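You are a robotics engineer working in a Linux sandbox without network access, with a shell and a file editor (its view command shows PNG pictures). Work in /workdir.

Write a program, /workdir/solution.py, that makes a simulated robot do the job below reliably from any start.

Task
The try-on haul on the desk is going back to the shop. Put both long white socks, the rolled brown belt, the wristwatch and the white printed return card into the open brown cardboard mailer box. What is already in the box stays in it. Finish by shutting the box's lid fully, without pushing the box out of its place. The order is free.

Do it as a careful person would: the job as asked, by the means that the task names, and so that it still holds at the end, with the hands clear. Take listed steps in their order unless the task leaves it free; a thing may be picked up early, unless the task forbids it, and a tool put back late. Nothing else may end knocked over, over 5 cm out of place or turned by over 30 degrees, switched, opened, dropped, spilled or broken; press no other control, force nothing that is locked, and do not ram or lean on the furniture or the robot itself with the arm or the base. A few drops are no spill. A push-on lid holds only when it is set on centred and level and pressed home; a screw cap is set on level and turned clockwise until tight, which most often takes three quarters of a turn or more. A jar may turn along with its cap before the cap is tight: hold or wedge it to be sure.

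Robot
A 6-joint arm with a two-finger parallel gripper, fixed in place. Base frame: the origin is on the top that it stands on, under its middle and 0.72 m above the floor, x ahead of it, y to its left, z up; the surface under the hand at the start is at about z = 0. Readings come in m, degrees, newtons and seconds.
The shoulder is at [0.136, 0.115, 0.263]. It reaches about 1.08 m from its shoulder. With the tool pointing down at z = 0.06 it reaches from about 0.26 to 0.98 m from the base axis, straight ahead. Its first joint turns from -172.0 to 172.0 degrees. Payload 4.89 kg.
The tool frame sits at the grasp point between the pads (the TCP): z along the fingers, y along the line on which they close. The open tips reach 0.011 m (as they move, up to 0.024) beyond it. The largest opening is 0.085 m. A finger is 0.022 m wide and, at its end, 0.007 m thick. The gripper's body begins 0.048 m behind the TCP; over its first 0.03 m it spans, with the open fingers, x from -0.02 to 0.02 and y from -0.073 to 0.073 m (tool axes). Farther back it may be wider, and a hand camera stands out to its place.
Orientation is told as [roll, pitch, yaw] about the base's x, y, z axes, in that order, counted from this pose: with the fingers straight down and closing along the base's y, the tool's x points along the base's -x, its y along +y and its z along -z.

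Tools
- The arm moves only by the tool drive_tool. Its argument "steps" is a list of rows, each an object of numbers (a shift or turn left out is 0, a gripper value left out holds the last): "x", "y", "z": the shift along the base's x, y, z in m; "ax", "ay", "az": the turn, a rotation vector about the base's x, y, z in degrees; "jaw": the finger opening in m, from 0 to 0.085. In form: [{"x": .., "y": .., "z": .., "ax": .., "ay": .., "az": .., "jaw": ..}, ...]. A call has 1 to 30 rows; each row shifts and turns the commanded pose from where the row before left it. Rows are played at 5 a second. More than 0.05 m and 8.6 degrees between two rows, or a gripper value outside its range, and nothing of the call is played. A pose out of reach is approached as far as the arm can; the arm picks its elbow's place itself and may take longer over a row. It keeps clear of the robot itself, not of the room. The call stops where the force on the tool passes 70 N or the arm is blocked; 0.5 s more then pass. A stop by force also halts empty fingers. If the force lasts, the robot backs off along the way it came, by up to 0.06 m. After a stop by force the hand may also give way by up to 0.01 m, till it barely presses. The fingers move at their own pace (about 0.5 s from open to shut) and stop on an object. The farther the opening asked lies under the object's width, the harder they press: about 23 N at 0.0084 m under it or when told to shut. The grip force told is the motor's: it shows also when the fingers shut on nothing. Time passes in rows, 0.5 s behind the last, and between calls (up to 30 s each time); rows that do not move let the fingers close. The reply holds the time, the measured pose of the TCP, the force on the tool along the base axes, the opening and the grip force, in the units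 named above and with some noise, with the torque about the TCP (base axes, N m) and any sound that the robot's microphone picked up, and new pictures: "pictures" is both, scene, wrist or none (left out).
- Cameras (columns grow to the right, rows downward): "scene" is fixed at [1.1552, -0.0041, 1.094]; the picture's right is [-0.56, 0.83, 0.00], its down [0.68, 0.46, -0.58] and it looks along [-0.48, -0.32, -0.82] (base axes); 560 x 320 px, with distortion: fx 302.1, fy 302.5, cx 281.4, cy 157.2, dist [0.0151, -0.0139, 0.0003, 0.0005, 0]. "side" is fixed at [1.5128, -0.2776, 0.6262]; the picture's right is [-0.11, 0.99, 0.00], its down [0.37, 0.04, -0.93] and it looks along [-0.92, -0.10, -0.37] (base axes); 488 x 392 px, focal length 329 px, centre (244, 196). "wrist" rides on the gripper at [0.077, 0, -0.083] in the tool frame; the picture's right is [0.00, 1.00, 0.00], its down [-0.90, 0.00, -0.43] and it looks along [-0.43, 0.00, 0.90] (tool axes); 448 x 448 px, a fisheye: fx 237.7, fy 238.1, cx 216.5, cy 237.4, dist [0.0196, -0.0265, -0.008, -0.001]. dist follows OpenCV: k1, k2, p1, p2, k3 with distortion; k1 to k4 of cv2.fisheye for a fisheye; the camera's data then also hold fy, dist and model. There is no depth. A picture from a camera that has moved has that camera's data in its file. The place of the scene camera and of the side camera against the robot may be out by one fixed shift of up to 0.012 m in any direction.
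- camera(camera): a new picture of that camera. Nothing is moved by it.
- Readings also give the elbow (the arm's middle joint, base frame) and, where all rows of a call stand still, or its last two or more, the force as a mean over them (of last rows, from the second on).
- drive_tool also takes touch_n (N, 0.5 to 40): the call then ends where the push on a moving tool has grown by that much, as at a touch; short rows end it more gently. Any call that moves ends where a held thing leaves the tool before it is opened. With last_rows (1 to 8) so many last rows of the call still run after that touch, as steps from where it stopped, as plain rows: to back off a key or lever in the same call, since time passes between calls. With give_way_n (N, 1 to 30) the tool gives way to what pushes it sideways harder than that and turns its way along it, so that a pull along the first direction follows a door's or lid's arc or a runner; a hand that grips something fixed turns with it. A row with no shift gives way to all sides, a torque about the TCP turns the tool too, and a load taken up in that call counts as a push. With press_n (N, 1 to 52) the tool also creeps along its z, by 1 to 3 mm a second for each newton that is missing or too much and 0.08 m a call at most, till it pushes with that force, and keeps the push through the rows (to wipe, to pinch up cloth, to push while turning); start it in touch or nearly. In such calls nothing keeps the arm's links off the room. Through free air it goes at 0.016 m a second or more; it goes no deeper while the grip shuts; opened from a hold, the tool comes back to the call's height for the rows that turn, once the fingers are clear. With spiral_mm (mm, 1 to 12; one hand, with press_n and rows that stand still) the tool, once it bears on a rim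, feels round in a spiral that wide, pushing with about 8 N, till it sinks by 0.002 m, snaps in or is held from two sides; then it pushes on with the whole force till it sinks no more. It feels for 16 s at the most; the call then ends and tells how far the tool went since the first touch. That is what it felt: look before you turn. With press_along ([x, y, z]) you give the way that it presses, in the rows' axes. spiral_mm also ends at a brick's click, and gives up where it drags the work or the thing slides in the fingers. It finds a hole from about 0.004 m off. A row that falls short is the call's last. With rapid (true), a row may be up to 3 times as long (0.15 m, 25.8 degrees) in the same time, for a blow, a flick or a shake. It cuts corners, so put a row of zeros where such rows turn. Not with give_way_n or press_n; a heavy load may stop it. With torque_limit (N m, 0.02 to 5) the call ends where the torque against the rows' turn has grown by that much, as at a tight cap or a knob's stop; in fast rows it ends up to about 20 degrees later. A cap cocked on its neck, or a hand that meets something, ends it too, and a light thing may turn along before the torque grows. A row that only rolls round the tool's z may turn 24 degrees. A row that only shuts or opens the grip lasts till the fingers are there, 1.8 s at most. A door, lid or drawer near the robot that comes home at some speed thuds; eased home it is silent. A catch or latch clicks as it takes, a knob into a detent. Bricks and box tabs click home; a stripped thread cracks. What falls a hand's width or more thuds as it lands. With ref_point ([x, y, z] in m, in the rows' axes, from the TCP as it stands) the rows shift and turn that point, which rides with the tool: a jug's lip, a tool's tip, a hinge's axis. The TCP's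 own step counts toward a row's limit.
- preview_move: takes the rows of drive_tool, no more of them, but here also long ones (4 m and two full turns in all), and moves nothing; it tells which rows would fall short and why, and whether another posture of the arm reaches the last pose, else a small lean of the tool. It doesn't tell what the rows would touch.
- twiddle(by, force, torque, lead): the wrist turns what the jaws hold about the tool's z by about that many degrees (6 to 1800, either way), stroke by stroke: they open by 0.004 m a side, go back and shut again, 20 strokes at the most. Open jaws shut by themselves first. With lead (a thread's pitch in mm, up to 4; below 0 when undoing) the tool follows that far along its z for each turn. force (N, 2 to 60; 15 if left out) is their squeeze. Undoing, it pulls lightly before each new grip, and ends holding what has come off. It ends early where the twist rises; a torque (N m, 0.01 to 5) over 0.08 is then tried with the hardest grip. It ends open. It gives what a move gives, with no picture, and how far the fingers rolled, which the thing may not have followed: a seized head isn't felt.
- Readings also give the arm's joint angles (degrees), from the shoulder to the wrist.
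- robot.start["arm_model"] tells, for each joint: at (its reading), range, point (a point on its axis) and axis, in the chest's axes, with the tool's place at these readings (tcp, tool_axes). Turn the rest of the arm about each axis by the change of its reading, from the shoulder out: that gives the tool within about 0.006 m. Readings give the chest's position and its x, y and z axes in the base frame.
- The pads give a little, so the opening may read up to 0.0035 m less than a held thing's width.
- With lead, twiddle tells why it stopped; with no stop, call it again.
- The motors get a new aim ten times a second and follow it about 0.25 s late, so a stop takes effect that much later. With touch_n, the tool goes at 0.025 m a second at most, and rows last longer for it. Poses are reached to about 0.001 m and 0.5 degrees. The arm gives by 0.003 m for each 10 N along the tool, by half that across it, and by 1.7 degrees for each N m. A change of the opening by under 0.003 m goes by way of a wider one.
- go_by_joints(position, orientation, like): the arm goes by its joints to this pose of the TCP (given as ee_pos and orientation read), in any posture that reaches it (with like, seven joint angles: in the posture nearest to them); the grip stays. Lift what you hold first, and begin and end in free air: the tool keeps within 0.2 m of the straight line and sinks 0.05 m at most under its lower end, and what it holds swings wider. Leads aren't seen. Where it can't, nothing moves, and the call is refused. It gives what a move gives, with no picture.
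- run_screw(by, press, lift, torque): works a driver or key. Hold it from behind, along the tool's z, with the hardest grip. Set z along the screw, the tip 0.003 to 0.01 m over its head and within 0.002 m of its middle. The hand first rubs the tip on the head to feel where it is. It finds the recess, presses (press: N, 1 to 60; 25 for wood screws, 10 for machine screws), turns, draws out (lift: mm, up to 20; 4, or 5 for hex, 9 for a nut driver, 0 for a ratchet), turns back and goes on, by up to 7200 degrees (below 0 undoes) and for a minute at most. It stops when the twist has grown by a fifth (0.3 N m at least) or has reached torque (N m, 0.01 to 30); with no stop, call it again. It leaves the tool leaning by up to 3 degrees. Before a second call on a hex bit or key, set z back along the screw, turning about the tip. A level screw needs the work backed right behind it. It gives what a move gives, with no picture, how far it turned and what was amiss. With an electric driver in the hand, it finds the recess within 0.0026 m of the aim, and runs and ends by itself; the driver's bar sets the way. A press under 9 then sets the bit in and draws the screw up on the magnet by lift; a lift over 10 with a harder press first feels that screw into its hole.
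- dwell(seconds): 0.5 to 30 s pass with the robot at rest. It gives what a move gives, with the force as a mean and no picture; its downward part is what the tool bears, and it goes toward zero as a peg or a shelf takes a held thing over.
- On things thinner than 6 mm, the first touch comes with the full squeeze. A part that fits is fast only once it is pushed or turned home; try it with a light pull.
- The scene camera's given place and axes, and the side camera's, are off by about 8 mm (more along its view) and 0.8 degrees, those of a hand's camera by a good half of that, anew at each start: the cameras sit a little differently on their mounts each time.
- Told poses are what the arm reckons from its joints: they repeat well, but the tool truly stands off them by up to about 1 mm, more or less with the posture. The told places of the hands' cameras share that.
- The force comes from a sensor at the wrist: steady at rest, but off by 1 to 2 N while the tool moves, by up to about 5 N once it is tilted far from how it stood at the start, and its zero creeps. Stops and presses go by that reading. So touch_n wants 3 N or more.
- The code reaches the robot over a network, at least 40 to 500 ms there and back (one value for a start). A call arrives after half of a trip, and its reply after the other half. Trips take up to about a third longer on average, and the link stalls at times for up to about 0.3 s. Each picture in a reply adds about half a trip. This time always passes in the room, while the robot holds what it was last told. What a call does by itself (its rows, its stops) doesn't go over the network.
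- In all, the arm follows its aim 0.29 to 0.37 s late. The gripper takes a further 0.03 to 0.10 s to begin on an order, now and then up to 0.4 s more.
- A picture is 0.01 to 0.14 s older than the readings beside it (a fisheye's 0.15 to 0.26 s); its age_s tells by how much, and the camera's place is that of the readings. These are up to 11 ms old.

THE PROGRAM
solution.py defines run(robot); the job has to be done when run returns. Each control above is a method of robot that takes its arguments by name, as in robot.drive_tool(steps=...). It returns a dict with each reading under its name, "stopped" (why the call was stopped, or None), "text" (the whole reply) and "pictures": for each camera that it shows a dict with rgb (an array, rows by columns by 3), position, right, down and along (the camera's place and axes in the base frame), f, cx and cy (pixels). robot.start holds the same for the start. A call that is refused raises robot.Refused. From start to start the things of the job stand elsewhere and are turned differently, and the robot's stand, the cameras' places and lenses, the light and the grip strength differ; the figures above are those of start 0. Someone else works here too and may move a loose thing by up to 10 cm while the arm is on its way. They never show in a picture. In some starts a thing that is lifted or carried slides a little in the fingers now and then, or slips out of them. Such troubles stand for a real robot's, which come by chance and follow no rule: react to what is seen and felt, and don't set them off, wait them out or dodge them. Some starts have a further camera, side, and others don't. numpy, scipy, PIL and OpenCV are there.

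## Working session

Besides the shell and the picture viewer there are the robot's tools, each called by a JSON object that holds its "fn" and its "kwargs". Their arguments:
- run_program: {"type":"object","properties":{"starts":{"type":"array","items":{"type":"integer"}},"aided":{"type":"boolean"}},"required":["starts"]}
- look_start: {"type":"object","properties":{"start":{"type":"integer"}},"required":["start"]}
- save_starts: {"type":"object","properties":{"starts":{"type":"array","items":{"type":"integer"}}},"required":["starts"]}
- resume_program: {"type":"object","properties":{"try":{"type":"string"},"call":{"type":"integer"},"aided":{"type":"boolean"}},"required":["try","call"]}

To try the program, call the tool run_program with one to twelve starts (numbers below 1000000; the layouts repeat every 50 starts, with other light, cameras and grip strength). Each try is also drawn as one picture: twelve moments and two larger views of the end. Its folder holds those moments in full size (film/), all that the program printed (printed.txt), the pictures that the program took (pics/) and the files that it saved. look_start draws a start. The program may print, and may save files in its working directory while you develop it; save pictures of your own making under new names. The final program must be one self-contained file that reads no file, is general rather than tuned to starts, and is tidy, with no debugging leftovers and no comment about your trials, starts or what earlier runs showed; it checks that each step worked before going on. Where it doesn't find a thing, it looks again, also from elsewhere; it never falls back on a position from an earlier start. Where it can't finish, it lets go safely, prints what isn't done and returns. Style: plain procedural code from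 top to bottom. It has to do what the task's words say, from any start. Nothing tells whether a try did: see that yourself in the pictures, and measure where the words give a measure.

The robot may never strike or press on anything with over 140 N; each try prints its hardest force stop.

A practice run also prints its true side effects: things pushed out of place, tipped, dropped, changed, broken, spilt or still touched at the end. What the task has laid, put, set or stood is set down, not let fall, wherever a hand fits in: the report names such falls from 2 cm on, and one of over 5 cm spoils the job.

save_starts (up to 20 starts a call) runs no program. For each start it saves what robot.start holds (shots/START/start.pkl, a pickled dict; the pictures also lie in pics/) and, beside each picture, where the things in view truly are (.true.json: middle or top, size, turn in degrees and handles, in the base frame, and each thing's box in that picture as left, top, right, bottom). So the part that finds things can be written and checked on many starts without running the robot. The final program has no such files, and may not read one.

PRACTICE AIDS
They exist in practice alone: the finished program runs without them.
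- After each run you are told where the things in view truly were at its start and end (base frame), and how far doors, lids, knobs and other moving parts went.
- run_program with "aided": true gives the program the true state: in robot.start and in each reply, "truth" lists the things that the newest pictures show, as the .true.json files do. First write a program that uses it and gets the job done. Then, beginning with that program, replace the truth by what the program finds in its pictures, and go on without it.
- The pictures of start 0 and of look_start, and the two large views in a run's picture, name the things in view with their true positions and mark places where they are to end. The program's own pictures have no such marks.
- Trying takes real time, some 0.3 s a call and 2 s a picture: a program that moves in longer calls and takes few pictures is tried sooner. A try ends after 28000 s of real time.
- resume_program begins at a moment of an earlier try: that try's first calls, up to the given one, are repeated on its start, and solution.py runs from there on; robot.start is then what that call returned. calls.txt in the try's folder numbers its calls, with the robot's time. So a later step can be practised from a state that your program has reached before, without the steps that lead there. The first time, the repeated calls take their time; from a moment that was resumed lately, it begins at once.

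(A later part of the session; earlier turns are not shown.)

```bash
cd /workdir; ls; wc -l src/*; cat dev/build.sh; cat src/a_base.py
```

```text
dev
pics
runs
shots
solution.py
src
start0
  288 src/a_base.py
  194 src/b_cam.py
  308 src/c_find.py
   98 src/d_seek.py
  274 src/e_pack.py
  171 src/f_card.py
   63 src/g_lid.py
   82 src/z_run.py
 1478 total
#!/bin/bash
cd /workdir; cat src/*.py > solution.py; [ "$1" = final ] || cat dev/dbg.py >> solution.py
python3 -c "import ast;ast.parse(open('solution.py').read())"; python3 -m pyflakes solution.py 2>/dev/null | grep -v redefin; wc -l solution.py
"""Pack both socks, the belt, the watch and the return card into the mailer box, then shut its lid."""
from itertools import takewhile

import cv2
import numpy as np
from scipy.sparse.csgraph import dijkstra
from scipy.spatial import cKDTree
from scipy.spatial.transform import Rotation

# Sizes of the things (m). The box frame has x along the hinge, away from the robot,
# y from the hinge to the front wall and z up from the desk under the box's middle.
BOX_X, BOX_Y, BOX_H = 0.20, 0.17, 0.095
LID_LENGTH, LID_FLAP = 0.345, 0.045
BELT_H, BELT_IN, BELT_OUT = 0.038, 0.021, 0.043
BUCKLE, BUCKLE_SLANT = 0.034, 41
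WATCH_H, DIAL = 0.027, 0.019
CARD_L, CARD_W, CARD_BAND = 0.127, 0.076, 0.018
SOCK_H, SOCK_LENGTH, SOCK_AREA = 0.015, 0.36, 0.028
BED = 0.02

HEIGHT = {'belt': BELT_H, 'watch': WATCH_H, 'card': 0.0}

# How far a thing is lifted over the desk, how high the TCP goes over the wall, and how far a doubled sock hangs (m).
LIFT, CARRY, HANG = 0.05, 0.17, 0.19

# Finger openings (m) on the way down to a thing, that show a good hold, and that let it go.
APPROACH = {'belt': 0.036, 'watch': 0.072}
HELD_WIDTH = {'belt': (0.0015, 0.022), 'watch': (0.015, 0.05), 'sock': (0.002, 0.04), 'card': (0.0007, 0.005)}
RELEASE = {'belt': 0.022, 'watch': 0.062}

# Where the things go if there is room (box frame), and how far the card is slid over the desk's edge.
WANTED = {'belt': (-0.07, 0.08), 'watch': (0.035, 0.08), 'card': (0.1, -0.01)}
OVERHANG = 0.049

# From this far from the base (m) on, the arm is soft enough to press steadily on the desk.
STEADY = 0.52

OPEN = 0.085
UP = np.array([0.0, 0.0, 1.0])
TOOL_DOWN = np.diag([-1.0, 1.0, -1.0])

state = {}


class Mishap(Exception):
    """A step did not have the effect that it should have had."""


# ---------------------------------------------------------------- geometry

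def unit(v):
    v = np.asarray(v, float)
    return v / np.linalg.norm(v)


def turn(axis, degrees):
    return Rotation.from_rotvec(unit(axis) * np.radians(degrees)).as_matrix()


def heading(degrees):
    return np.array([np.cos(np.radians(degrees)), np.sin(np.radians(degrees)), 0.0])


def azimuth(v):
    return np.degrees(np.arctan2(v[1], v[0]))


def wrap(degrees, period=360):
    return (degrees + period / 2) % period - period / 2


def at_height(p, z):
    return np.array([p[0], p[1], z])


def radius(p):
    return np.hypot(p[0], p[1])


def hand(facing, lean=0.0, towards=None):
    """Tool axes, fingers down, the hand camera looking along `facing`; then the fingers lean `towards`."""
    towards = facing if towards is None else towards
    return turn(np.cross(towards, UP), lean) @ turn(UP, azimuth(facing)) @ TOOL_DOWN


def tip_reach(width):
    """How far the fingertips stand beyond the TCP at this opening."""
    return 0.0242 - 0.0134 * (width / OPEN) ** 2.7


def box_axes(box):
    front = heading(box['front'])
    along = np.cross(front, UP)
    return np.column_stack([along * np.sign(along @ box['centre']), front, UP])


def box_point(x, y, z):
    return state['box']['centre'] + box_axes(state['box']) @ [x, y, z]


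def in_box_frame(points):
    return (np.asarray(points) - state['box']['centre']) @ box_axes(state['box'])


def lid_axes(angle):
    """In the box frame: along the hinge, from the hinge to the lid's free edge, and out of the lid's top."""
    return turn([1, 0, 0], angle)


HINGE = np.array([0.0, -BOX_Y, BOX_H])


# ---------------------------------------------------------------- the arm

def arm_pose(joints):
    """Tool position, tool axes, a point on each joint's axis and the Jacobian."""
    model = state['model']
    R, t, axes, points = np.eye(3), state['chest'], [], []
    for at, axis, point, angle in zip(model['at'], np.array(model['axis']), np.array(model['point']), joints):
        axes.append(R @ axis)
        points.append(R @ point + t)
        if axis.any():
            joint = cv2.Rodrigues(unit(axis) * np.radians(angle - at))[0]
            t, R = R @ (point - joint @ point) + t, R @ joint
    tcp = R @ model['tcp'] + t
    jacobian = np.vstack([np.cross(axes, tcp - np.array(points)).T, 0.3 * np.array(axes).T])
    return tcp, R @ np.array(model['tool_axes']).T, np.array(points), jacobian


def arm_joints(p, R):
    """Joint angles for a tool pose, elbow up and away from the limits, or None if there are none."""
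    limits = np.array(state['model']['range'], float)
    upright = Rotation.align_vectors([-UP], [R[:, 2]])[0].as_matrix() @ R
    swing = azimuth(p - 0.24 * R[:, 2]) - 12
    joints = np.array([swing, 40, 0, 80, 120, 90, wrap(swing - azimuth(-upright[:, 0]))])
    limits[6] = -360, 360
    for _ in range(25):
        tcp, axes, _, jacobian = arm_pose(joints)
        error = np.r_[p - tcp, 0.3 * cv2.Rodrigues(R @ axes.T)[0].ravel()]
        if np.linalg.norm(error) < 5e-4:
            joints[6] = wrap(joints[6])
            easy = joints[1] > -14 and 22 < joints[3] < 156 and joints[4] < 260 and 15 < joints[5] < 165
            return joints if easy and abs(joints[6]) < 165 else None
        change = np.degrees(jacobian.T @ np.linalg.solve(jacobian @ jacobian.T + 1e-4 * np.eye(6), error))
        joints = np.clip(joints + change * min(1, 25 / np.abs(change).max()), limits[:, 0], limits[:, 1])
    return None


def hand_spheres(width):
    """The gripper, its camera and the wrist as spheres in the tool frame: x, y, z, radius."""
    h, e = width / 2, tip_reach(width)
    finger = [(0.005, h + 0.004, e - 0.006, 0.006), (-0.005, h + 0.004, e - 0.006, 0.006),
              (0, h + 0.006, e - 0.028, 0.012), (0, h + 0.014, e - 0.055, 0.02), (0, 0.048, -0.085, 0.024)]
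    body = [(0, 0, -0.11, 0.04), (0, 0, -0.17, 0.045), (0, 0, -0.24, 0.06), (0.085, 0, -0.092, 0.026)]
    return np.array(finger + [(x, -y, z, r) for x, y, z, r in finger] + body)


def box_clearance(joints, width):
    """The least distance between the arm and the box's walls or lid."""
    p, R, points, _ = arm_pose(joints)
    spheres = hand_spheres(width)
    links = [points[5], points[4], 0.7 * points[4] + 0.3 * points[3]]
    centres = in_box_frame(np.vstack([p + spheres[:, :3] @ R.T, links]))
    radii = np.r_[spheres[:, 3], 0.06, 0.06, 0.05]
    if (np.hypot(*(p + spheres[:, :3] @ R.T)[:, :2].T) - spheres[:, 3]).min() < 0.11:
        return -1.0
    folded = np.c_[np.abs(centres[:, :2]), centres[:, 2]]
    on_lid = (np.c_[folded[:, 0], centres[:, 1:]] - HINGE) @ lid_axes(state['box']['lid'])
    slabs = [(folded, (BOX_X, 0, 0), (0.002, BOX_Y, BOX_H)),
             (folded, (0, BOX_Y, 0), (BOX_X, 0.002, BOX_H)),
             (on_lid, (0, LID_LENGTH / 2, 0), (BOX_X, LID_LENGTH / 2, 0.002)),
             (on_lid, (0, LID_LENGTH, -LID_FLAP / 2), (BOX_X, 0.002, LID_FLAP / 2)),
             (on_lid, (BOX_X, LID_LENGTH / 2, -LID_FLAP / 2), (0.005, LID_LENGTH / 2, LID_FLAP / 2))]
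    return min((np.linalg.norm(np.maximum(np.abs(q - middle) - half, 0), axis=1) - radii).min()
               for q, middle, half in slabs)


def usable(p, R, width, margin=0.012):
    joints = arm_joints(p, R)
    return joints is not None and box_clearance(joints, width) > margin


def least_lean(points, facing, width):
    """The most upright hand that reaches all these points, leaning away from or towards the robot."""
    for lean in (0, 8, -8, 16, -16, 24, -24, 32, 40, 48):
        R = hand(facing, lean, at_height(points[0], 0))
        if all(usable(p, R, width) for p in points):
            return R
    return None


# ---------------------------------------------------------------- moving

def note(reply):
    state['reply'] = reply
    state['p'] = np.array(reply['ee_pos'], float)
    state['R'] = Rotation.from_euler('xyz', reply['orientation'], degrees=True).as_matrix() @ TOOL_DOWN
    state['joints'] = np.array(reply['joint angles'], float)
    state['width'] = reply['width']
    return reply


def rows_through(poses, step=0.045, angle=8.0):
    """Rows that lead from the present pose through the poses (position, axes, opening or None)."""
    rows, p0, R0, w0 = [], state['p'], state['R'], state['width']
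    for p, R, width in poses:
        change = np.r_[p - p0, Rotation.from_matrix(R @ R0.T).as_rotvec(degrees=True)]
        count = int(np.ceil(max(np.linalg.norm(change[:3]) / step, np.linalg.norm(change[3:]) / angle, 1e-6)))
        for k in range(1, count + 1):
            rows.append(dict(zip(('x', 'y', 'z', 'ax', 'ay', 'az'), (change / count).tolist())))
            if width is not None:
                rows[-1]['jaw'] = float(np.clip(w0 + (width - w0) * k / count, 0, OPEN))
        p0, R0, w0 = p, R, w0 if width is None else width
    return rows


def play(rows, touch=None, **options):
    """Play the rows. With `touch` (N), tell whether a touch ended them; any other stop is a mishap."""
    if touch is not None:
        options['touch_n'] = touch
    for first in range(0, len(rows), 30):
        try:
            stopped = note(state['robot'].drive_tool(steps=rows[first:first + 30], **options))['stopped']
        except state['robot'].Refused as refusal:
            raise Mishap(str(refusal))
        if stopped and touch is not None and 'as was asked' in stopped:
            return True
        if stopped:
            raise Mishap(stopped)
    return False


def move(p, R=None, width=None, step=0.045, touch=None):
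    return play(rows_through([(p, state['R'] if R is None else R, width)], step), touch)


def set_fingers(width):
    play([{'jaw': float(width)}, {}])


def joint_path(start, end, step):
    """Tool poses along the straight way in joint space, about one row apart."""
    coarse = [arm_pose(start + (end - start) * k / 8)[:2] for k in range(9)]
    rows = max(max(np.linalg.norm(b[0] - a[0]) / step,
                   np.degrees(Rotation.from_matrix(b[1] @ a[1].T).magnitude()) / 8.0)
               for a, b in zip(coarse, coarse[1:]))
    count = int(np.ceil(8.5 * rows + 1e-6))
    return [start + (end - start) * k / count for k in range(1, count + 1)]


def over(p, R, height):
    """A point at this height over p, further out if p lies close to the base, and the joints for it."""
    for shift in (0, 0.03, 0.06, 0.09, 0.12):
        q = at_height(p + shift * unit(at_height(p, 0)), height)
        joints = arm_joints(q, R)
        if joints is not None:
            return q, joints
    raise Mishap('the place is out of reach')


def travel(p, R, width=None, step=0.045, height=0.15):
    """Go up, across and down to a pose, round the box's lid if it is in the way."""
    here, here_axes = state['p'], state['R']
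    if radius(p - here) < 0.06 and Rotation.from_matrix(R @ here_axes.T).magnitude() < 0.6:
        height = 0
    lifted, start = over(here, here_axes, height) if here[2] < height - 0.003 else (here, state['joints'])
    above, end = over(p, R, max(p[2], height))
    corner = box_point(-BOX_X - 0.1, BOX_Y, max(lifted[2], above[2], 0.25))
    around = arm_joints(corner, hand(corner))
    for stops in ([start, end], [start, around, end]):
        if any(stop is None for stop in stops):
            continue
        path = [joints for a, b in zip(stops, stops[1:]) for joints in joint_path(a, b, step)]
        needed = min(0.02, 0.7 * box_clearance(start, state['width']), 0.7 * box_clearance(end, state['width']))
        if all(box_clearance(joints, state['width']) > needed for joints in path):
            break
    else:
        raise Mishap('no free way round the box')
    floor = min(lifted[2], above[2])
    poses = [(lifted, here_axes, None)] if lifted[2] > here[2] else []
    for tcp, axes, _, _ in map(arm_pose, path[:-1]):
        poses.append((at_height(tcp, max(tcp[2], floor)), axes, None))
    poses.append((above, R, width))
    if np.linalg.norm(above - p) > 0.002:
        poses.append((p, R, None))
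    play(rows_through(poses, step))
    if np.linalg.norm(state['p'] - p) > 0.012:
        raise Mishap('the arm fell short of its aim')
```

```bash
cd /workdir; cat src/b_cam.py src/c_find.py
```

```text
# ---------------------------------------------------------------- cameras

def project(camera, points):
    """Pixels of points given in the base frame."""
    d = np.asarray(points, float) - camera['position']
    x, y, z = d @ camera['right'], d @ camera['down'], d @ camera['along']
    k = camera.get('dist')
    if camera.get('model') == 'fisheye':
        r = np.hypot(x, y) + 1e-12
        angle = np.arctan2(r, z)
        a2 = np.minimum(angle, 1.25) ** 2
        scale = angle * (1 + a2 * (k[0] + a2 * (k[1] + a2 * (k[2] + a2 * k[3])))) / r
    else:
        scale = 1 / np.maximum(z, 0.02)
        if k is not None:
            r2 = np.minimum((x * x + y * y) * scale ** 2, 2.0)
            scale = scale * (1 + r2 * (k[0] + r2 * (k[1] + r2 * k[4])))
    return np.stack([camera['f'] * x * scale + camera['cx'],
                     camera.get('fy', camera['f']) * y * scale + camera['cy']], -1)


def fill_hull(image, camera, points, value=1):
    pixels = np.clip(project(camera, points), -2000, 2000)
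    cv2.fillConvexPoly(image, cv2.convexHull(np.int32(pixels * 8)), value, shift=3)


def outline(corners):
    """Points along the sides of a polygon, as a fisheye shows them bent."""
    corners = np.array(corners, float)
    return np.vstack([corners + (np.roll(corners, -1, axis=0) - corners) * k / 6 for k in range(6)])


def box_silhouette(camera, box, grow=0.0):
    x, y = BOX_X + grow, BOX_Y + grow
    body = np.vstack([outline([(-x, -y, z), (x, -y, z), (x, y, z), (-x, y, z)]) for z in (0, BOX_H + grow)])
    lid = np.vstack([outline([(-x, near, z), (x, near, z), (x, LID_LENGTH + grow, z), (-x, LID_LENGTH + grow, z)])
                     for near, z in ((0, grow), (0.04, -LID_FLAP - grow))])
    mask = np.zeros(camera['rgb'].shape[:2], np.uint8)
    for part in (body, HINGE + lid @ lid_axes(box['lid']).T):
        fill_hull(mask, camera, box['centre'] + part @ box_axes(box).T)
    return mask


def robot_silhouette(camera):
    """The pixels of the hand camera that show the gripper or the arm."""
    mask = np.zeros(camera['rgb'].shape[:2], np.uint8)
    h, e = state['width'] / 2, tip_reach(state['width'])
    slices = [(0.014, h - 0.004, h + 0.011, e + 0.004), (0.016, h - 0.004, h + 0.02, e - 0.03),
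              (0.022, h - 0.006, h + 0.036, e - 0.038), (0.022, 0.0, 0.075, -0.085)]
    for side in (1, -1):
        for pair in zip(slices, slices[1:]):
            corners = [(x * s, y * side, z) for x, inner, outer, z in pair for s in (1, -1) for y in (inner, outer)]
            fill_hull(mask, camera, state['p'] + np.array(corners) @ state['R'].T)
    palm = [(x, y, z) for x, z in ((0.02, -0.05), (-0.02, -0.05), (0.04, -0.1)) for y in (-0.04, 0, 0.04)]
    fill_hull(mask, camera, state['p'] + np.array(palm) @ state['R'].T)
    points = arm_pose(state['joints'])[2]
    upper_elbow = points[3] + points[1] - points[0]
    for a, b in ((at_height(points[0], 0.1), points[0]), (points[0], points[1]), (points[1], upper_elbow)):
        for point in np.linspace(a, b, 8):
            size = camera['f'] * 0.11 / max(np.linalg.norm(point - camera['position']), 0.1)
            cv2.circle(mask, tuple(int(v) for v in project(camera, point)), int(size), 1, -1)
    return mask


def colour_gains(rgb):
    """Gains that take a camera's colour cast out, judged by the grey and white things in its picture."""
    pixels = cv2.blur(rgb, (5, 5)).reshape(-1, 3).astype(np.float32)
    pixels = pixels[(pixels.min(1) > 20) & (pixels.max(1) < 245)]
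    gains = np.ones(3, np.float32)
    for spread in (0.35, 0.2, 0.12):
        balanced = pixels * gains
        grey = np.ptp(balanced, axis=1) < spread * balanced.max(1)
        if grey.sum() > 200:
            mean = (pixels[grey] * pixels[grey, 1:2]).mean(0)
            gains = mean[1] / mean
    return gains


def prepare(picture, name):
    """Add balanced colours, scaled so that white is near 1, and the mask of the pixels that show the room."""
    camera = {key: np.array(value) if isinstance(value, list) else value for key, value in picture.items()}
    rgb = np.ascontiguousarray(camera['rgb'])
    if name not in state['gains']:
        state['gains'][name] = colour_gains(rgb)
    colour = rgb.astype(np.float32) * state['gains'][name]
    seen = np.ones(rgb.shape[:2], bool)
    if name == 'wrist':
        v, u = np.indices(seen.shape)
        seen = (np.hypot(u - camera['cx'], v - camera['cy']) < 0.99 * camera['f']) & (robot_silhouette(camera) == 0)
    r, g, b = cv2.split(cv2.blur(colour, (3, 3)))
    wood = seen & (r > 1.6 * g) & (r > 15)
    if wood.mean() > 0.05:
        state['white'][name] = float(np.clip(7.0 * np.percentile((r - g)[wood], 70), 120, 260))
    camera['colour'] = colour / state['white'].get(name, 220.0)
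    camera['seen'] = seen
    return camera


def look(name='wrist'):
    if name == 'wrist':
        play([{}])
    return prepare(state['robot'].camera(camera=name)['pictures'][name], name)


def is_desk(colour):
    """The red-brown wood, also where a lamp glares on it or a shadow lies on it."""
    r, g, b = cv2.split(cv2.GaussianBlur(colour, (0, 0), 1.2))
    return (r - g > np.minimum(0.055, 0.3 * r + 0.008)) & (g - b < 0.4 * (r - b) + 0.008) & (g < 0.6)


def is_cardboard(colour):
    r, g, b = cv2.split(cv2.GaussianBlur(colour, (0, 0), 0.8))
    return (r > 0.14) & (r - b > 0.25 * r) & (r - b < 0.8 * r) & (g - b > 0.42 * (r - b)) & (g < 0.93 * r)


def top_view(camera, centre, half, z, pitch, inside=False):
    """The picture laid flat on the level plane at z. It holds what lies outside the box, inside it or (None) both."""
    steps = np.arange(-round(half / pitch), round(half / pitch) + 1) * pitch
    x, y = np.meshgrid(centre[0] + steps, centre[1] + steps)
    points = np.stack([x, y, np.full_like(x, z)], -1)
    pixels = project(camera, points).astype(np.float32)
    seen = camera['seen'] & (box_silhouette(camera, state['box'], 0.004) == 0) if inside is False else camera['seen']
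    seen = cv2.remap(np.uint8(seen), pixels[..., 0], pixels[..., 1], cv2.INTER_NEAREST) > 0
    if inside:
        seen &= (np.abs(in_box_frame(points)[..., :2]) < (BOX_X, BOX_Y)).all(-1)
    colour = cv2.remap(camera['colour'], pixels[..., 0], pixels[..., 1], cv2.INTER_LINEAR)
    return {'colour': colour, 'seen': seen, 'points': points, 'pitch': pitch}


def place_of(view, cells):
    """Base-frame points of (column, row) cells of a top view."""
    cells = np.asarray(cells, float)
    return view['points'][0, 0] + np.concatenate([cells, np.zeros_like(cells[..., :1])], -1) * view['pitch']


def sample(view, image, points, outside=0):
    """Values of an image of a top view at base-frame points."""
    cells = np.int32(np.round((np.asarray(points)[..., :2] - view['points'][0, 0, :2]) / view['pitch']))
    within = ((cells >= 0) & (cells < image.shape[0])).all(-1)
    cells = np.clip(cells, 0, image.shape[0] - 1)
    return np.where(within, image[cells[..., 1], cells[..., 0]], outside)


# ---------------------------------------------------------------- finding the box

def box_evidence(camera):
    """Per pixel: how much it speaks for lying within the box's outline."""
    cardboard = is_cardboard(camera['colour'])
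    return np.where(cardboard, 1.0, np.where(is_desk(camera['colour']), -1.0, -0.4)).astype(np.float32) * camera['seen']


def fit_box(cameras, box, size, least, fit_lid=False):
    """Shift and turn the box's outline, in ever smaller steps, until it covers the cardboard best."""
    evidence = [box_evidence(camera) for camera in cameras]
    totals = [max((image > 0).sum(), 500) for image in evidence]

    def cover(candidate):
        return np.mean([image[box_silhouette(camera, candidate) > 0].sum() / total
                        for camera, image, total in zip(cameras, evidence, totals)])

    best = cover(box)
    while size >= least:
        changes = [{'centre': box['centre'] + size * heading(a)} for a in range(0, 360, 60)]
        changes += [{'front': box['front'] + s * 250 * size} for s in (1, -1)]
        changes += [{'lid': max(box['lid'] + s * 250 * size, 0)} for s in (1, -1) if fit_lid]
        score, k = max((cover({**box, **change}), k) for k, change in enumerate(changes))
        if score > best:
            best, box = score, {**box, **changes[k]}
        else:
            size /= 2
    return best, box


def lid_angle(camera, angles):
    """That one of the angles at which the lid's outline covers the cardboard best."""
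    evidence = box_evidence(camera)
    return max(angles, key=lambda lid: evidence[box_silhouette(camera, {**state['box'], 'lid': lid}) > 0].sum())


def guess_box(cameras):
    """The pose of the open box from pictures taken from afar, and how well it fits them."""
    steps = np.arange(-1.2, 1.2, 0.04)
    points = np.stack(np.meshgrid(steps, steps, [0.12]), -1).reshape(-1, 3)
    votes = np.zeros(len(points))
    for camera in cameras:
        cardboard = cv2.blur(np.float32(is_cardboard(camera['colour']) & camera['seen']), (61, 61))
        pixels = project(camera, points).astype(np.float32)
        votes += cv2.remap(cardboard, pixels[:, :1], pixels[:, 1:], cv2.INTER_LINEAR).ravel()
    middle = at_height(points[np.argmax(votes)], 0)
    fits = [fit_box(cameras, {'centre': middle + 0.1 * heading(a), 'front': a, 'lid': 110.0}, 0.06, 0.03)
            for a in range(0, 360, 45)]
    return fit_box(cameras, max(fits, key=lambda fit: fit[0])[1], 0.02, 0.004, fit_lid=True)


# ---------------------------------------------------------------- finding the things

def ring_mean(view, image, inner, outer):
    """Round each cell, the mean of the image over a ring, and the part of the ring that is seen."""
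    n = int(outer / view['pitch']) + 1
    distance = np.hypot(*np.mgrid[-n:n + 1, -n:n + 1]) * view['pitch']
    kernel = np.float32((distance >= inner) & (distance <= outer))
    kernel /= kernel.sum()
    seen = np.float32(view['seen'])
    part = cv2.filter2D(seen, -1, kernel, borderType=cv2.BORDER_CONSTANT)
    return cv2.filter2D(np.float32(image) * seen, -1, kernel, borderType=cv2.BORDER_CONSTANT) / np.maximum(part, 0.05), part


def sector_means(view, image, centre, inner, outer, count=12):
    """The image's mean in each sector of a ring; nan where the sector is hidden."""
    directions = np.array([heading(a) for a in (np.arange(count * 4) - 1.5) * 90 / count])
    points = centre + np.linspace(inner, outer, 8)[None, :, None] * directions[:, None]
    values = sample(view, image, points).reshape(count, -1)
    seen = sample(view, view['seen'], points, False).reshape(count, -1)
    return np.where(seen.mean(1) > 0.4, (values * seen).sum(1) / np.maximum(seen.sum(1), 1), np.nan)


def peaks(view, response, least, count=6):
    response = response.copy()
    for _ in range(count):
        _, top, _, cell = cv2.minMaxLoc(response)
        if top < least:
            return
        yield place_of(view, cell)
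        cv2.circle(response, cell, int(0.04 / view['pitch']), -1, -1)


def whiteness(view):
    return view['colour'].min(-1)


def seen_at(view, camera, points):
    """Where points above or below its plane show in a top view."""
    rays = points - camera['position']
    return camera['position'] + rays * (view['points'][0, 0, 2] - camera['position'][2]) / rays[..., 2:]


def find_buckle(camera, view, middle):
    """The upright brass frame that stands off a belt's roll at a slant: how clear it is, its foot and its direction."""
    _, g, b = cv2.split(view['colour'])
    brass = np.minimum(cv2.morphologyEx(g - 0.4 * b, cv2.MORPH_TOPHAT, disc(view, 0.004)), 0.12)
    brass = cv2.GaussianBlur(brass, (0, 0), 0.0012 / view['pitch'])
    fits = []
    for slant in (BUCKLE_SLANT, -BUCKLE_SLANT):
        for angle in range(0, 360, 2):
            foot, axis = middle + (BELT_OUT + 0.001) * heading(angle), heading(angle + slant)
            bar = foot + np.r_[np.linspace(0.008, BUCKLE, 10), np.linspace(0.01, 0.025, 10) + BUCKLE][:, None] * axis
            top, bottom = (sample(view, brass * view['seen'], seen_at(view, camera, bar - z * UP)) for z in (0.002, 0.035))
            score = np.percentile(top[:10], 30) + top[:10].mean() + 0.5 * bottom[:10].mean() - top[10:].mean()
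            fits.append((score * (1 if slant > 0 else 0.85), foot - middle, axis))
    return max(fits, key=lambda fit: fit[0])


def find_belts(camera, centre, half):
    """Rolled belts: rings of light brown coils round an empty core."""
    view = top_view(camera, centre, half, BELT_H, 0.001 if half < 0.2 else 0.002)
    r, g, b = cv2.split(view['colour'])
    fine = cv2.GaussianBlur(g, (0, 0), 0.0005 / view['pitch'])
    stripes = np.abs(fine - cv2.GaussianBlur(g, (0, 0), 0.002 / view['pitch']))
    smooth = cv2.GaussianBlur(view['colour'], (0, 0), 0.002 / view['pitch'])
    warm = np.clip((0.9 - smooth[..., 2] / (smooth[..., 0] + 0.01)) / 0.14, 0, 1) * (smooth[..., 1] < 0.68)
    leather = warm * (2 * np.minimum(stripes, 0.06) + np.clip((g - b) - 0.25 * (r - b), -0.03, 0.05))
    coils, part = ring_mean(view, leather, BELT_IN + 0.002, BELT_OUT - 0.002)
    around = ring_mean(view, leather, BELT_OUT + 0.003, BELT_OUT + 0.012)[0]
    core = ring_mean(view, leather, 0, BELT_IN - 0.003)[0]
    found = []
    for p in peaks(view, np.float32((coils - 0.6 * around - 0.4 * core) * (part > 0.55)), 0.008):
        sectors = sector_means(view, leather, p, BELT_IN + 0.002, BELT_OUT - 0.002)
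        score = np.nanpercentile(sectors, 15) - np.nanmedian(sector_means(view, leather, p, BELT_OUT + 0.006, 0.06))
        if score > 0.008:
            clear, foot, axis = find_buckle(camera, view, p)
            found.append({'p': at_height(p, 0), 'score': score + 0.25 * clear, 'buckle': foot, 'axis': axis})
    return sorted(found, key=lambda thing: -thing['score'])


def find_watches(camera, centre, half):
    """Watches: a white dial with darker surroundings and a black strap on two sides."""
    view = top_view(camera, centre, half, WATCH_H, 0.001 if half < 0.2 else 0.002)
    white = np.minimum(whiteness(view), 0.8)
    dial, part = ring_mean(view, white, 0, DIAL - 0.001)
    around = ring_mean(view, white, DIAL + 0.003, DIAL + 0.01)[0]
    found = []
    for p in peaks(view, np.float32((dial - around) * (part > 0.7)), 0.15):
        face = sector_means(view, white, p, 0.006, DIAL - 0.005, 6)
        rim = sector_means(view, white, p, DIAL + 0.007, DIAL + 0.013)
        score = np.nanmin(face) - np.nanpercentile(rim, 88)
        smooth = cv2.GaussianBlur(view['colour'], (0, 0), 1.0)
        black = (smooth.max(-1) < 0.4) & (np.ptp(smooth, axis=-1) < 0.3 * smooth.max(-1) + 0.01)
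        strap = np.array([(a, c, -0.005) for a in np.r_[-0.04:-0.022:7j, 0.022:0.04:7j] for c in np.linspace(-0.009, 0.009, 7)])
        strap = seen_at(view, camera, p + np.array([strap @ turn(UP, a).T for a in range(0, 180, 3)]))
        cover = (sample(view, black & view['seen'], strap) + 0.4 * ~sample(view, view['seen'], strap, False)).mean(1)
        weights = np.maximum(cover - 0.8 * cover.max(), 0)
        angle = np.degrees(np.angle(weights @ np.exp(2j * np.radians(np.arange(0, 180, 3))))) / 2
        if score > 0.2 and cover.max() > 0.15:
            sides = p + np.r_[-0.045:-0.028:8j, 0.028:0.045:8j][:, None] * heading(angle + 90)
            bare = sample(view, (smooth[..., 0] - smooth[..., 1] > 0.02) | ~view['seen'], sides).mean()
            score += 0.3 * (cover.max() + bare - 1) - 0.03 * np.isnan(rim).sum()
            found.append({'p': at_height(p, 0), 'score': score, 'axis': heading(angle)})
    for turned in find_turned_watches(camera, view) if state['slips'] else []:
        rivals = [watch for watch in found if radius(turned['p'] - watch['p']) < 0.035]
        if all(watch['score'] < turned['score'] - 0.1 for watch in rivals):
            found = [watch for watch in found if radius(turned['p'] - watch['p']) >= 0.035] + [turned]
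    return sorted(found, key=lambda thing: -thing['score'])


def fit_shape(camera, view, mask, parts, p, angle):
    """Shift and turn a shape of convex parts till its outline matches the mask best: overlap, place and angle."""
    def overlap(p, angle):
        shape = np.zeros(mask.shape, np.uint8)
        for part in parts:
            cells = (seen_at(view, camera, p + part @ turn(UP, angle).T) - view['points'][0, 0])[:, :2] / view['pitch']
            cv2.fillConvexPoly(shape, cv2.convexHull(np.int32(cells * 8)), 1, shift=3)
        shown = (shape > 0) & view['seen']
        return (shown & mask).sum() / ((shown | mask).sum() + 0.3 * (shape.sum() - shown.sum()))

    best, size = overlap(p, angle), 0.008
    while size >= 0.001:
        choices = [(p + size * heading(a), angle) for a in range(0, 360, 60)] + [(p, angle + s * 1500 * size) for s in (1, -1)]
        score, k = max((overlap(*choice), k) for k, choice in enumerate(choices))
        if score > best:
            best, (p, angle) = score, choices[k]
        else:
            size /= 2
    return best, p, angle


def watch_shape(roll):
    """The corners of a watch's strap and of its case, as it lies when rolled about its long axis."""
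    strap = [(x * s, y, z) for x, z in ((0.037, 0), (0.043, 0.009), (0.037, 0.018)) for s in (1, -1) for y in (-0.0105, 0.0105)]
    case = [DIAL * heading(a) + z * UP for a in range(0, 360, 30) for z in (0.018, WATCH_H)]
    parts = [(np.array(part) - WATCH_H / 2 * UP) @ turn([1, 0, 0], roll).T for part in (strap, case)]
    return [part - np.vstack(parts)[:, 2].min() * UP for part in parts]


def find_turned_watches(camera, view):
    """Watches that have slipped out and lie on their side or their dial: a grey shape on the wood."""
    r, g, b = cv2.split(cv2.GaussianBlur(view['colour'], (0, 0), 0.001 / view['pitch']))
    grey = filled(view['seen'] & (r - g < 0.12 * r + 0.006) & (np.abs(g - b) < 0.2 * g + 0.008))
    found = []
    for blob in blobs(cv2.morphologyEx(grey, cv2.MORPH_OPEN, disc(view, 0.004)), 0.0012 / view['pitch'] ** 2):
        cell, size, angle = cv2.minAreaRect(cv2.findNonZero(np.uint8(blob)))
        p, angle = at_height(place_of(view, cell), 0), angle if size[0] > size[1] else angle + 90
        near_slip = radius(p) > 0.24 and any(radius(p - place) < 0.35 for place in state['slips'])
        if near_slip and 0.06 < max(size) * view['pitch'] < 0.12 and np.percentile(g[blob], 30) < 0.5:
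            overlap, p, angle = max((fit_shape(camera, view, blob, watch_shape(roll), p, angle) for roll in (180, 65, -65)),
                                    key=lambda fit: fit[0])
            around = (cv2.dilate(np.uint8(blob), disc(view, 0.012)) > 0) & ~blob
            wood = np.where(view['seen'], r - g > 0.12 * r, 0.5)[around].mean()
            found.append({'p': p, 'score': 2 * overlap + wood - 1.8, 'axis': heading(angle)})
    return found


def blobs(mask, least):
    count, labels, stats, _ = cv2.connectedComponentsWithStats(np.uint8(mask))
    return [labels == k for k in range(1, count) if stats[k, cv2.CC_STAT_AREA] >= least]


def disc(view, size):
    n = 2 * int(round(size / view['pitch'])) + 1
    return cv2.getStructuringElement(cv2.MORPH_ELLIPSE, (n, n))


def filled(mask):
    contours = cv2.findContours(np.uint8(mask), cv2.RETR_EXTERNAL, cv2.CHAIN_APPROX_SIMPLE)[0]
    return cv2.drawContours(np.zeros(mask.shape, np.uint8), contours, -1, 1, -1)


def pale(view, least):
    """White or light grey, as neither the wood under a lamp's glare nor the cardboard is."""
    r, g, b = cv2.split(cv2.GaussianBlur(view['colour'], (0, 0), 0.8))
    return view['seen'] & (np.minimum(g, b) > least) & (np.abs(r - b) < 0.25 * r) & ((r - g < 0.035) | (g > 0.55))


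def longest_run(values, flags):
    """The first and the last value of the longest stretch of set flags."""
    edges = np.flatnonzero(np.diff(np.r_[0, flags, 0])).reshape(-1, 2)
    if not len(edges):
        return 0.0, 0.0
    first, end = edges[np.argmax(edges[:, 1] - edges[:, 0])]
    return values[first], values[end - 1]


def measure_card(view, white, blob):
    """The card that a white blob is part of, or None. Face up, it has a dark lettered band along one side."""
    cell, size, angle = cv2.minAreaRect(cv2.findNonZero(np.uint8(blob)))
    length = max(size) * view['pitch']
    axis = heading(angle if size[0] > size[1] else angle + 90)
    across, middle = np.cross(UP, axis), place_of(view, cell)
    offsets = np.arange(-0.07, 0.07, 0.001)
    points = middle + offsets[:, None, None] * across + np.linspace(-0.47, 0.47, 60)[:, None] * length * axis
    hidden = np.minimum(1 - sample(view, view['seen'], points).mean(1), 0.45)
    low, high = longest_run(offsets, sample(view, white * view['seen'], points).mean(1) + hidden > 0.93)
    if abs(length - CARD_L) > 0.02 or not 0.38 < (high - low) / length < 0.68 or min(size) > 0.7 * max(size):
        return None
    score, missing = 1 - 8 * abs(length - CARD_L), max(CARD_W / CARD_L * length - (high - low), 0)
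    if missing > 0.01:
        red, _, blue = cv2.split(view['colour'])
        printed = sample(view, np.float32(red - blue < 0.03 + 0.15 * red) + white, points).mean(1)
        below, above = (printed[np.abs(offsets - band) < CARD_BAND / 3].mean()
                        for band in (low - CARD_BAND / 2, high + CARD_BAND / 2))
        if max(below, above) < 0.6:
            return None
        low, high = (low - missing, high) if below > above else (low, high + missing)
        score += 0.5
    return {'p': middle + (low + high) / 2 * across, 'axis': axis, 'score': score}


def find_cards(camera, centre, half):
    """Cards: white oblongs of the right size, told from the glare on the wood at two levels of brightness."""
    view = top_view(camera, centre, half, 0.0, 0.001 if half < 0.2 else 0.002)
    cards, found = [], []
    for level in (0.45, 0.58):
        white = filled(pale(view, level))
        solid = cv2.morphologyEx(white, cv2.MORPH_OPEN, disc(view, 0.01))
        cards += [measure_card(view, white, blob) for blob in blobs(solid, 0.004 / view['pitch'] ** 2)]
    for card in sorted(filter(None, cards), key=lambda thing: -thing['score']):
        if all(radius(card['p'] - other['p']) > 0.04 for other in found):
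            found.append(card)
    return found


def spine(view, blob):
    """The middle line of a long blob, end to end, and the distance along it."""
    depth = cv2.distanceTransform(np.uint8(blob), cv2.DIST_L2, 5)
    cells = np.argwhere(blob[::2, ::2])[:, ::-1] * 2
    graph = cKDTree(cells).sparse_distance_matrix(cKDTree(cells), 4.6, output_type='coo_matrix')
    start = np.argmax(np.nan_to_num(dijkstra(graph, indices=len(cells) // 2), posinf=0))
    end = np.argmax(np.nan_to_num(dijkstra(graph, indices=start), posinf=0))
    room = depth[cells[:, 1], cells[:, 0]] + 1
    graph.data = graph.data / (room[graph.row] + room[graph.col]) ** 2
    before = dijkstra(graph, indices=start, return_predecessors=True)[1]
    path = [end]
    while before[path[-1]] >= 0:
        path.append(before[path[-1]])
    line = place_of(view, cells[path])
    return line, np.r_[0, np.cumsum(np.linalg.norm(np.diff(line, axis=0), axis=1))]


def find_socks(camera, centre, half):
    """Socks: large white blobs with grey toes and heels. Each is given by its middle, counted from the toe."""
    view = top_view(camera, centre, half, SOCK_H, 0.003)
    white = cv2.morphologyEx(np.uint8(pale(view, 0.55)), cv2.MORPH_OPEN, disc(view, 0.009))
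    cloth = filled(pale(view, 0.33) & (cv2.dilate(white, disc(view, 0.06)) > 0))
    found = []
    for neck in (0.012, 0.021, 0.03):
        found = []
        for blob in blobs(cv2.morphologyEx(cloth, cv2.MORPH_OPEN, disc(view, neck)), 0.0095 / view['pitch'] ** 2):
            area = blob.sum() * view['pitch'] ** 2
            line, distance = spine(view, blob)
            middle = min(distance[-1], SOCK_LENGTH + 0.01) / 2
            ends = [np.median(sample(view, whiteness(view), line[np.abs(distance - d) < 0.018])) for d in (0.02, distance[-1] - 0.02)]
            middle = middle if ends[0] < ends[1] else distance[-1] - middle
            before, p, after = (line[np.argmin(np.abs(distance - middle - d))] for d in (-0.045, 0, 0.045))
            if (white[blob] > 0).mean() > 0.4 and radius(p) > 0.2 and radius(after - before) > 0:
                found.append({'p': at_height(p, 0), 'axis': unit(after - before), 'area': area, 'line': line,
                              'length': distance[-1], 'score': min(area / SOCK_AREA, 1)})
        if all(sock['area'] < 1.25 * SOCK_AREA for sock in found):
            break
    return sorted(found, key=lambda thing: -thing['score'])


def draped_sock(before, camera):
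    """The place where a sock hangs over one of the box's walls, which the picture `before` shows bare."""
    old, view = (top_view(one, state['box']['centre'], 0.25, BOX_H + 0.005, 0.002, None) for one in (before, camera))
    white = pale(view, 0.25) & old['seen'] & (cv2.dilate(np.uint8(pale(old, 0.25)), disc(view, 0.002)) == 0)
    for x, y, reach in ((-BOX_X, 0, BOX_Y), (BOX_X, 0, BOX_Y), (0, BOX_Y, BOX_X)):
        middle = box_point(x, y, BOX_H)
        out = unit(middle - box_point(0, 0, BOX_H))
        along, steps = np.cross(UP, out), np.arange(-reach, reach, 0.002)
        points = middle + steps[:, None, None] * along + np.linspace(-0.01, 0.01, 11)[:, None] * out
        first, last = longest_run(steps, sample(view, white, points, False).mean(1) > 0.8)
        if last - first > 0.014:
            p = middle + (first + last) / 2 * along
            return {'p': p, 'axis': along, 'line': p[None], 'length': 0.0, 'camera': camera}
    return None


FINDERS = {'belt': find_belts, 'watch': find_watches, 'card': find_cards, 'sock': find_socks}
SURE = {'belt': 0.07, 'watch': 0.58, 'card': 0.8, 'sock': 0.33}


def desk_edge(camera, centre, half):
    """The straight edge of the desk that shows most in the picture: a point on it and the outward direction."""
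    view = top_view(camera, centre, half, 0.0, 0.002)
    desk = cv2.medianBlur(np.uint8(is_desk(view['colour'])), 5) > 0
    clear = cv2.erode(np.uint8(view['seen']), disc(view, 0.006)) > 0
    border = desk & clear & (cv2.erode(np.uint8(desk), np.ones((3, 3), np.uint8)) == 0)
    points = view['points'][border]
    lines = cv2.HoughLines(np.uint8(border) * 255, 2, np.pi / 360, int(0.1 / view['pitch']))
    for distance, angle in ([] if lines is None else lines[:60, 0]):
        normal = heading(np.degrees(angle))
        point = place_of(view, normal[:2] * distance)
        for band in (0.008, 0.004):
            on_line = points[np.abs((points - point) @ normal) < band]
            point = on_line.mean(0)
            normal = np.r_[np.linalg.svd(on_line[:, :2] - point[:2], full_matrices=False)[2][1], 0]
        normal = normal * np.sign((point - state['box']['centre']) @ normal)
        beyond = view['seen'] & (np.abs((view['points'] - point) @ normal - 0.06) < 0.05)
        if beyond.sum() > 500 and desk[beyond].mean() < 0.12 and abs(point @ normal) < 0.45:
            return {'p': point + 0.001 * normal, 'out': normal}
    return None
```

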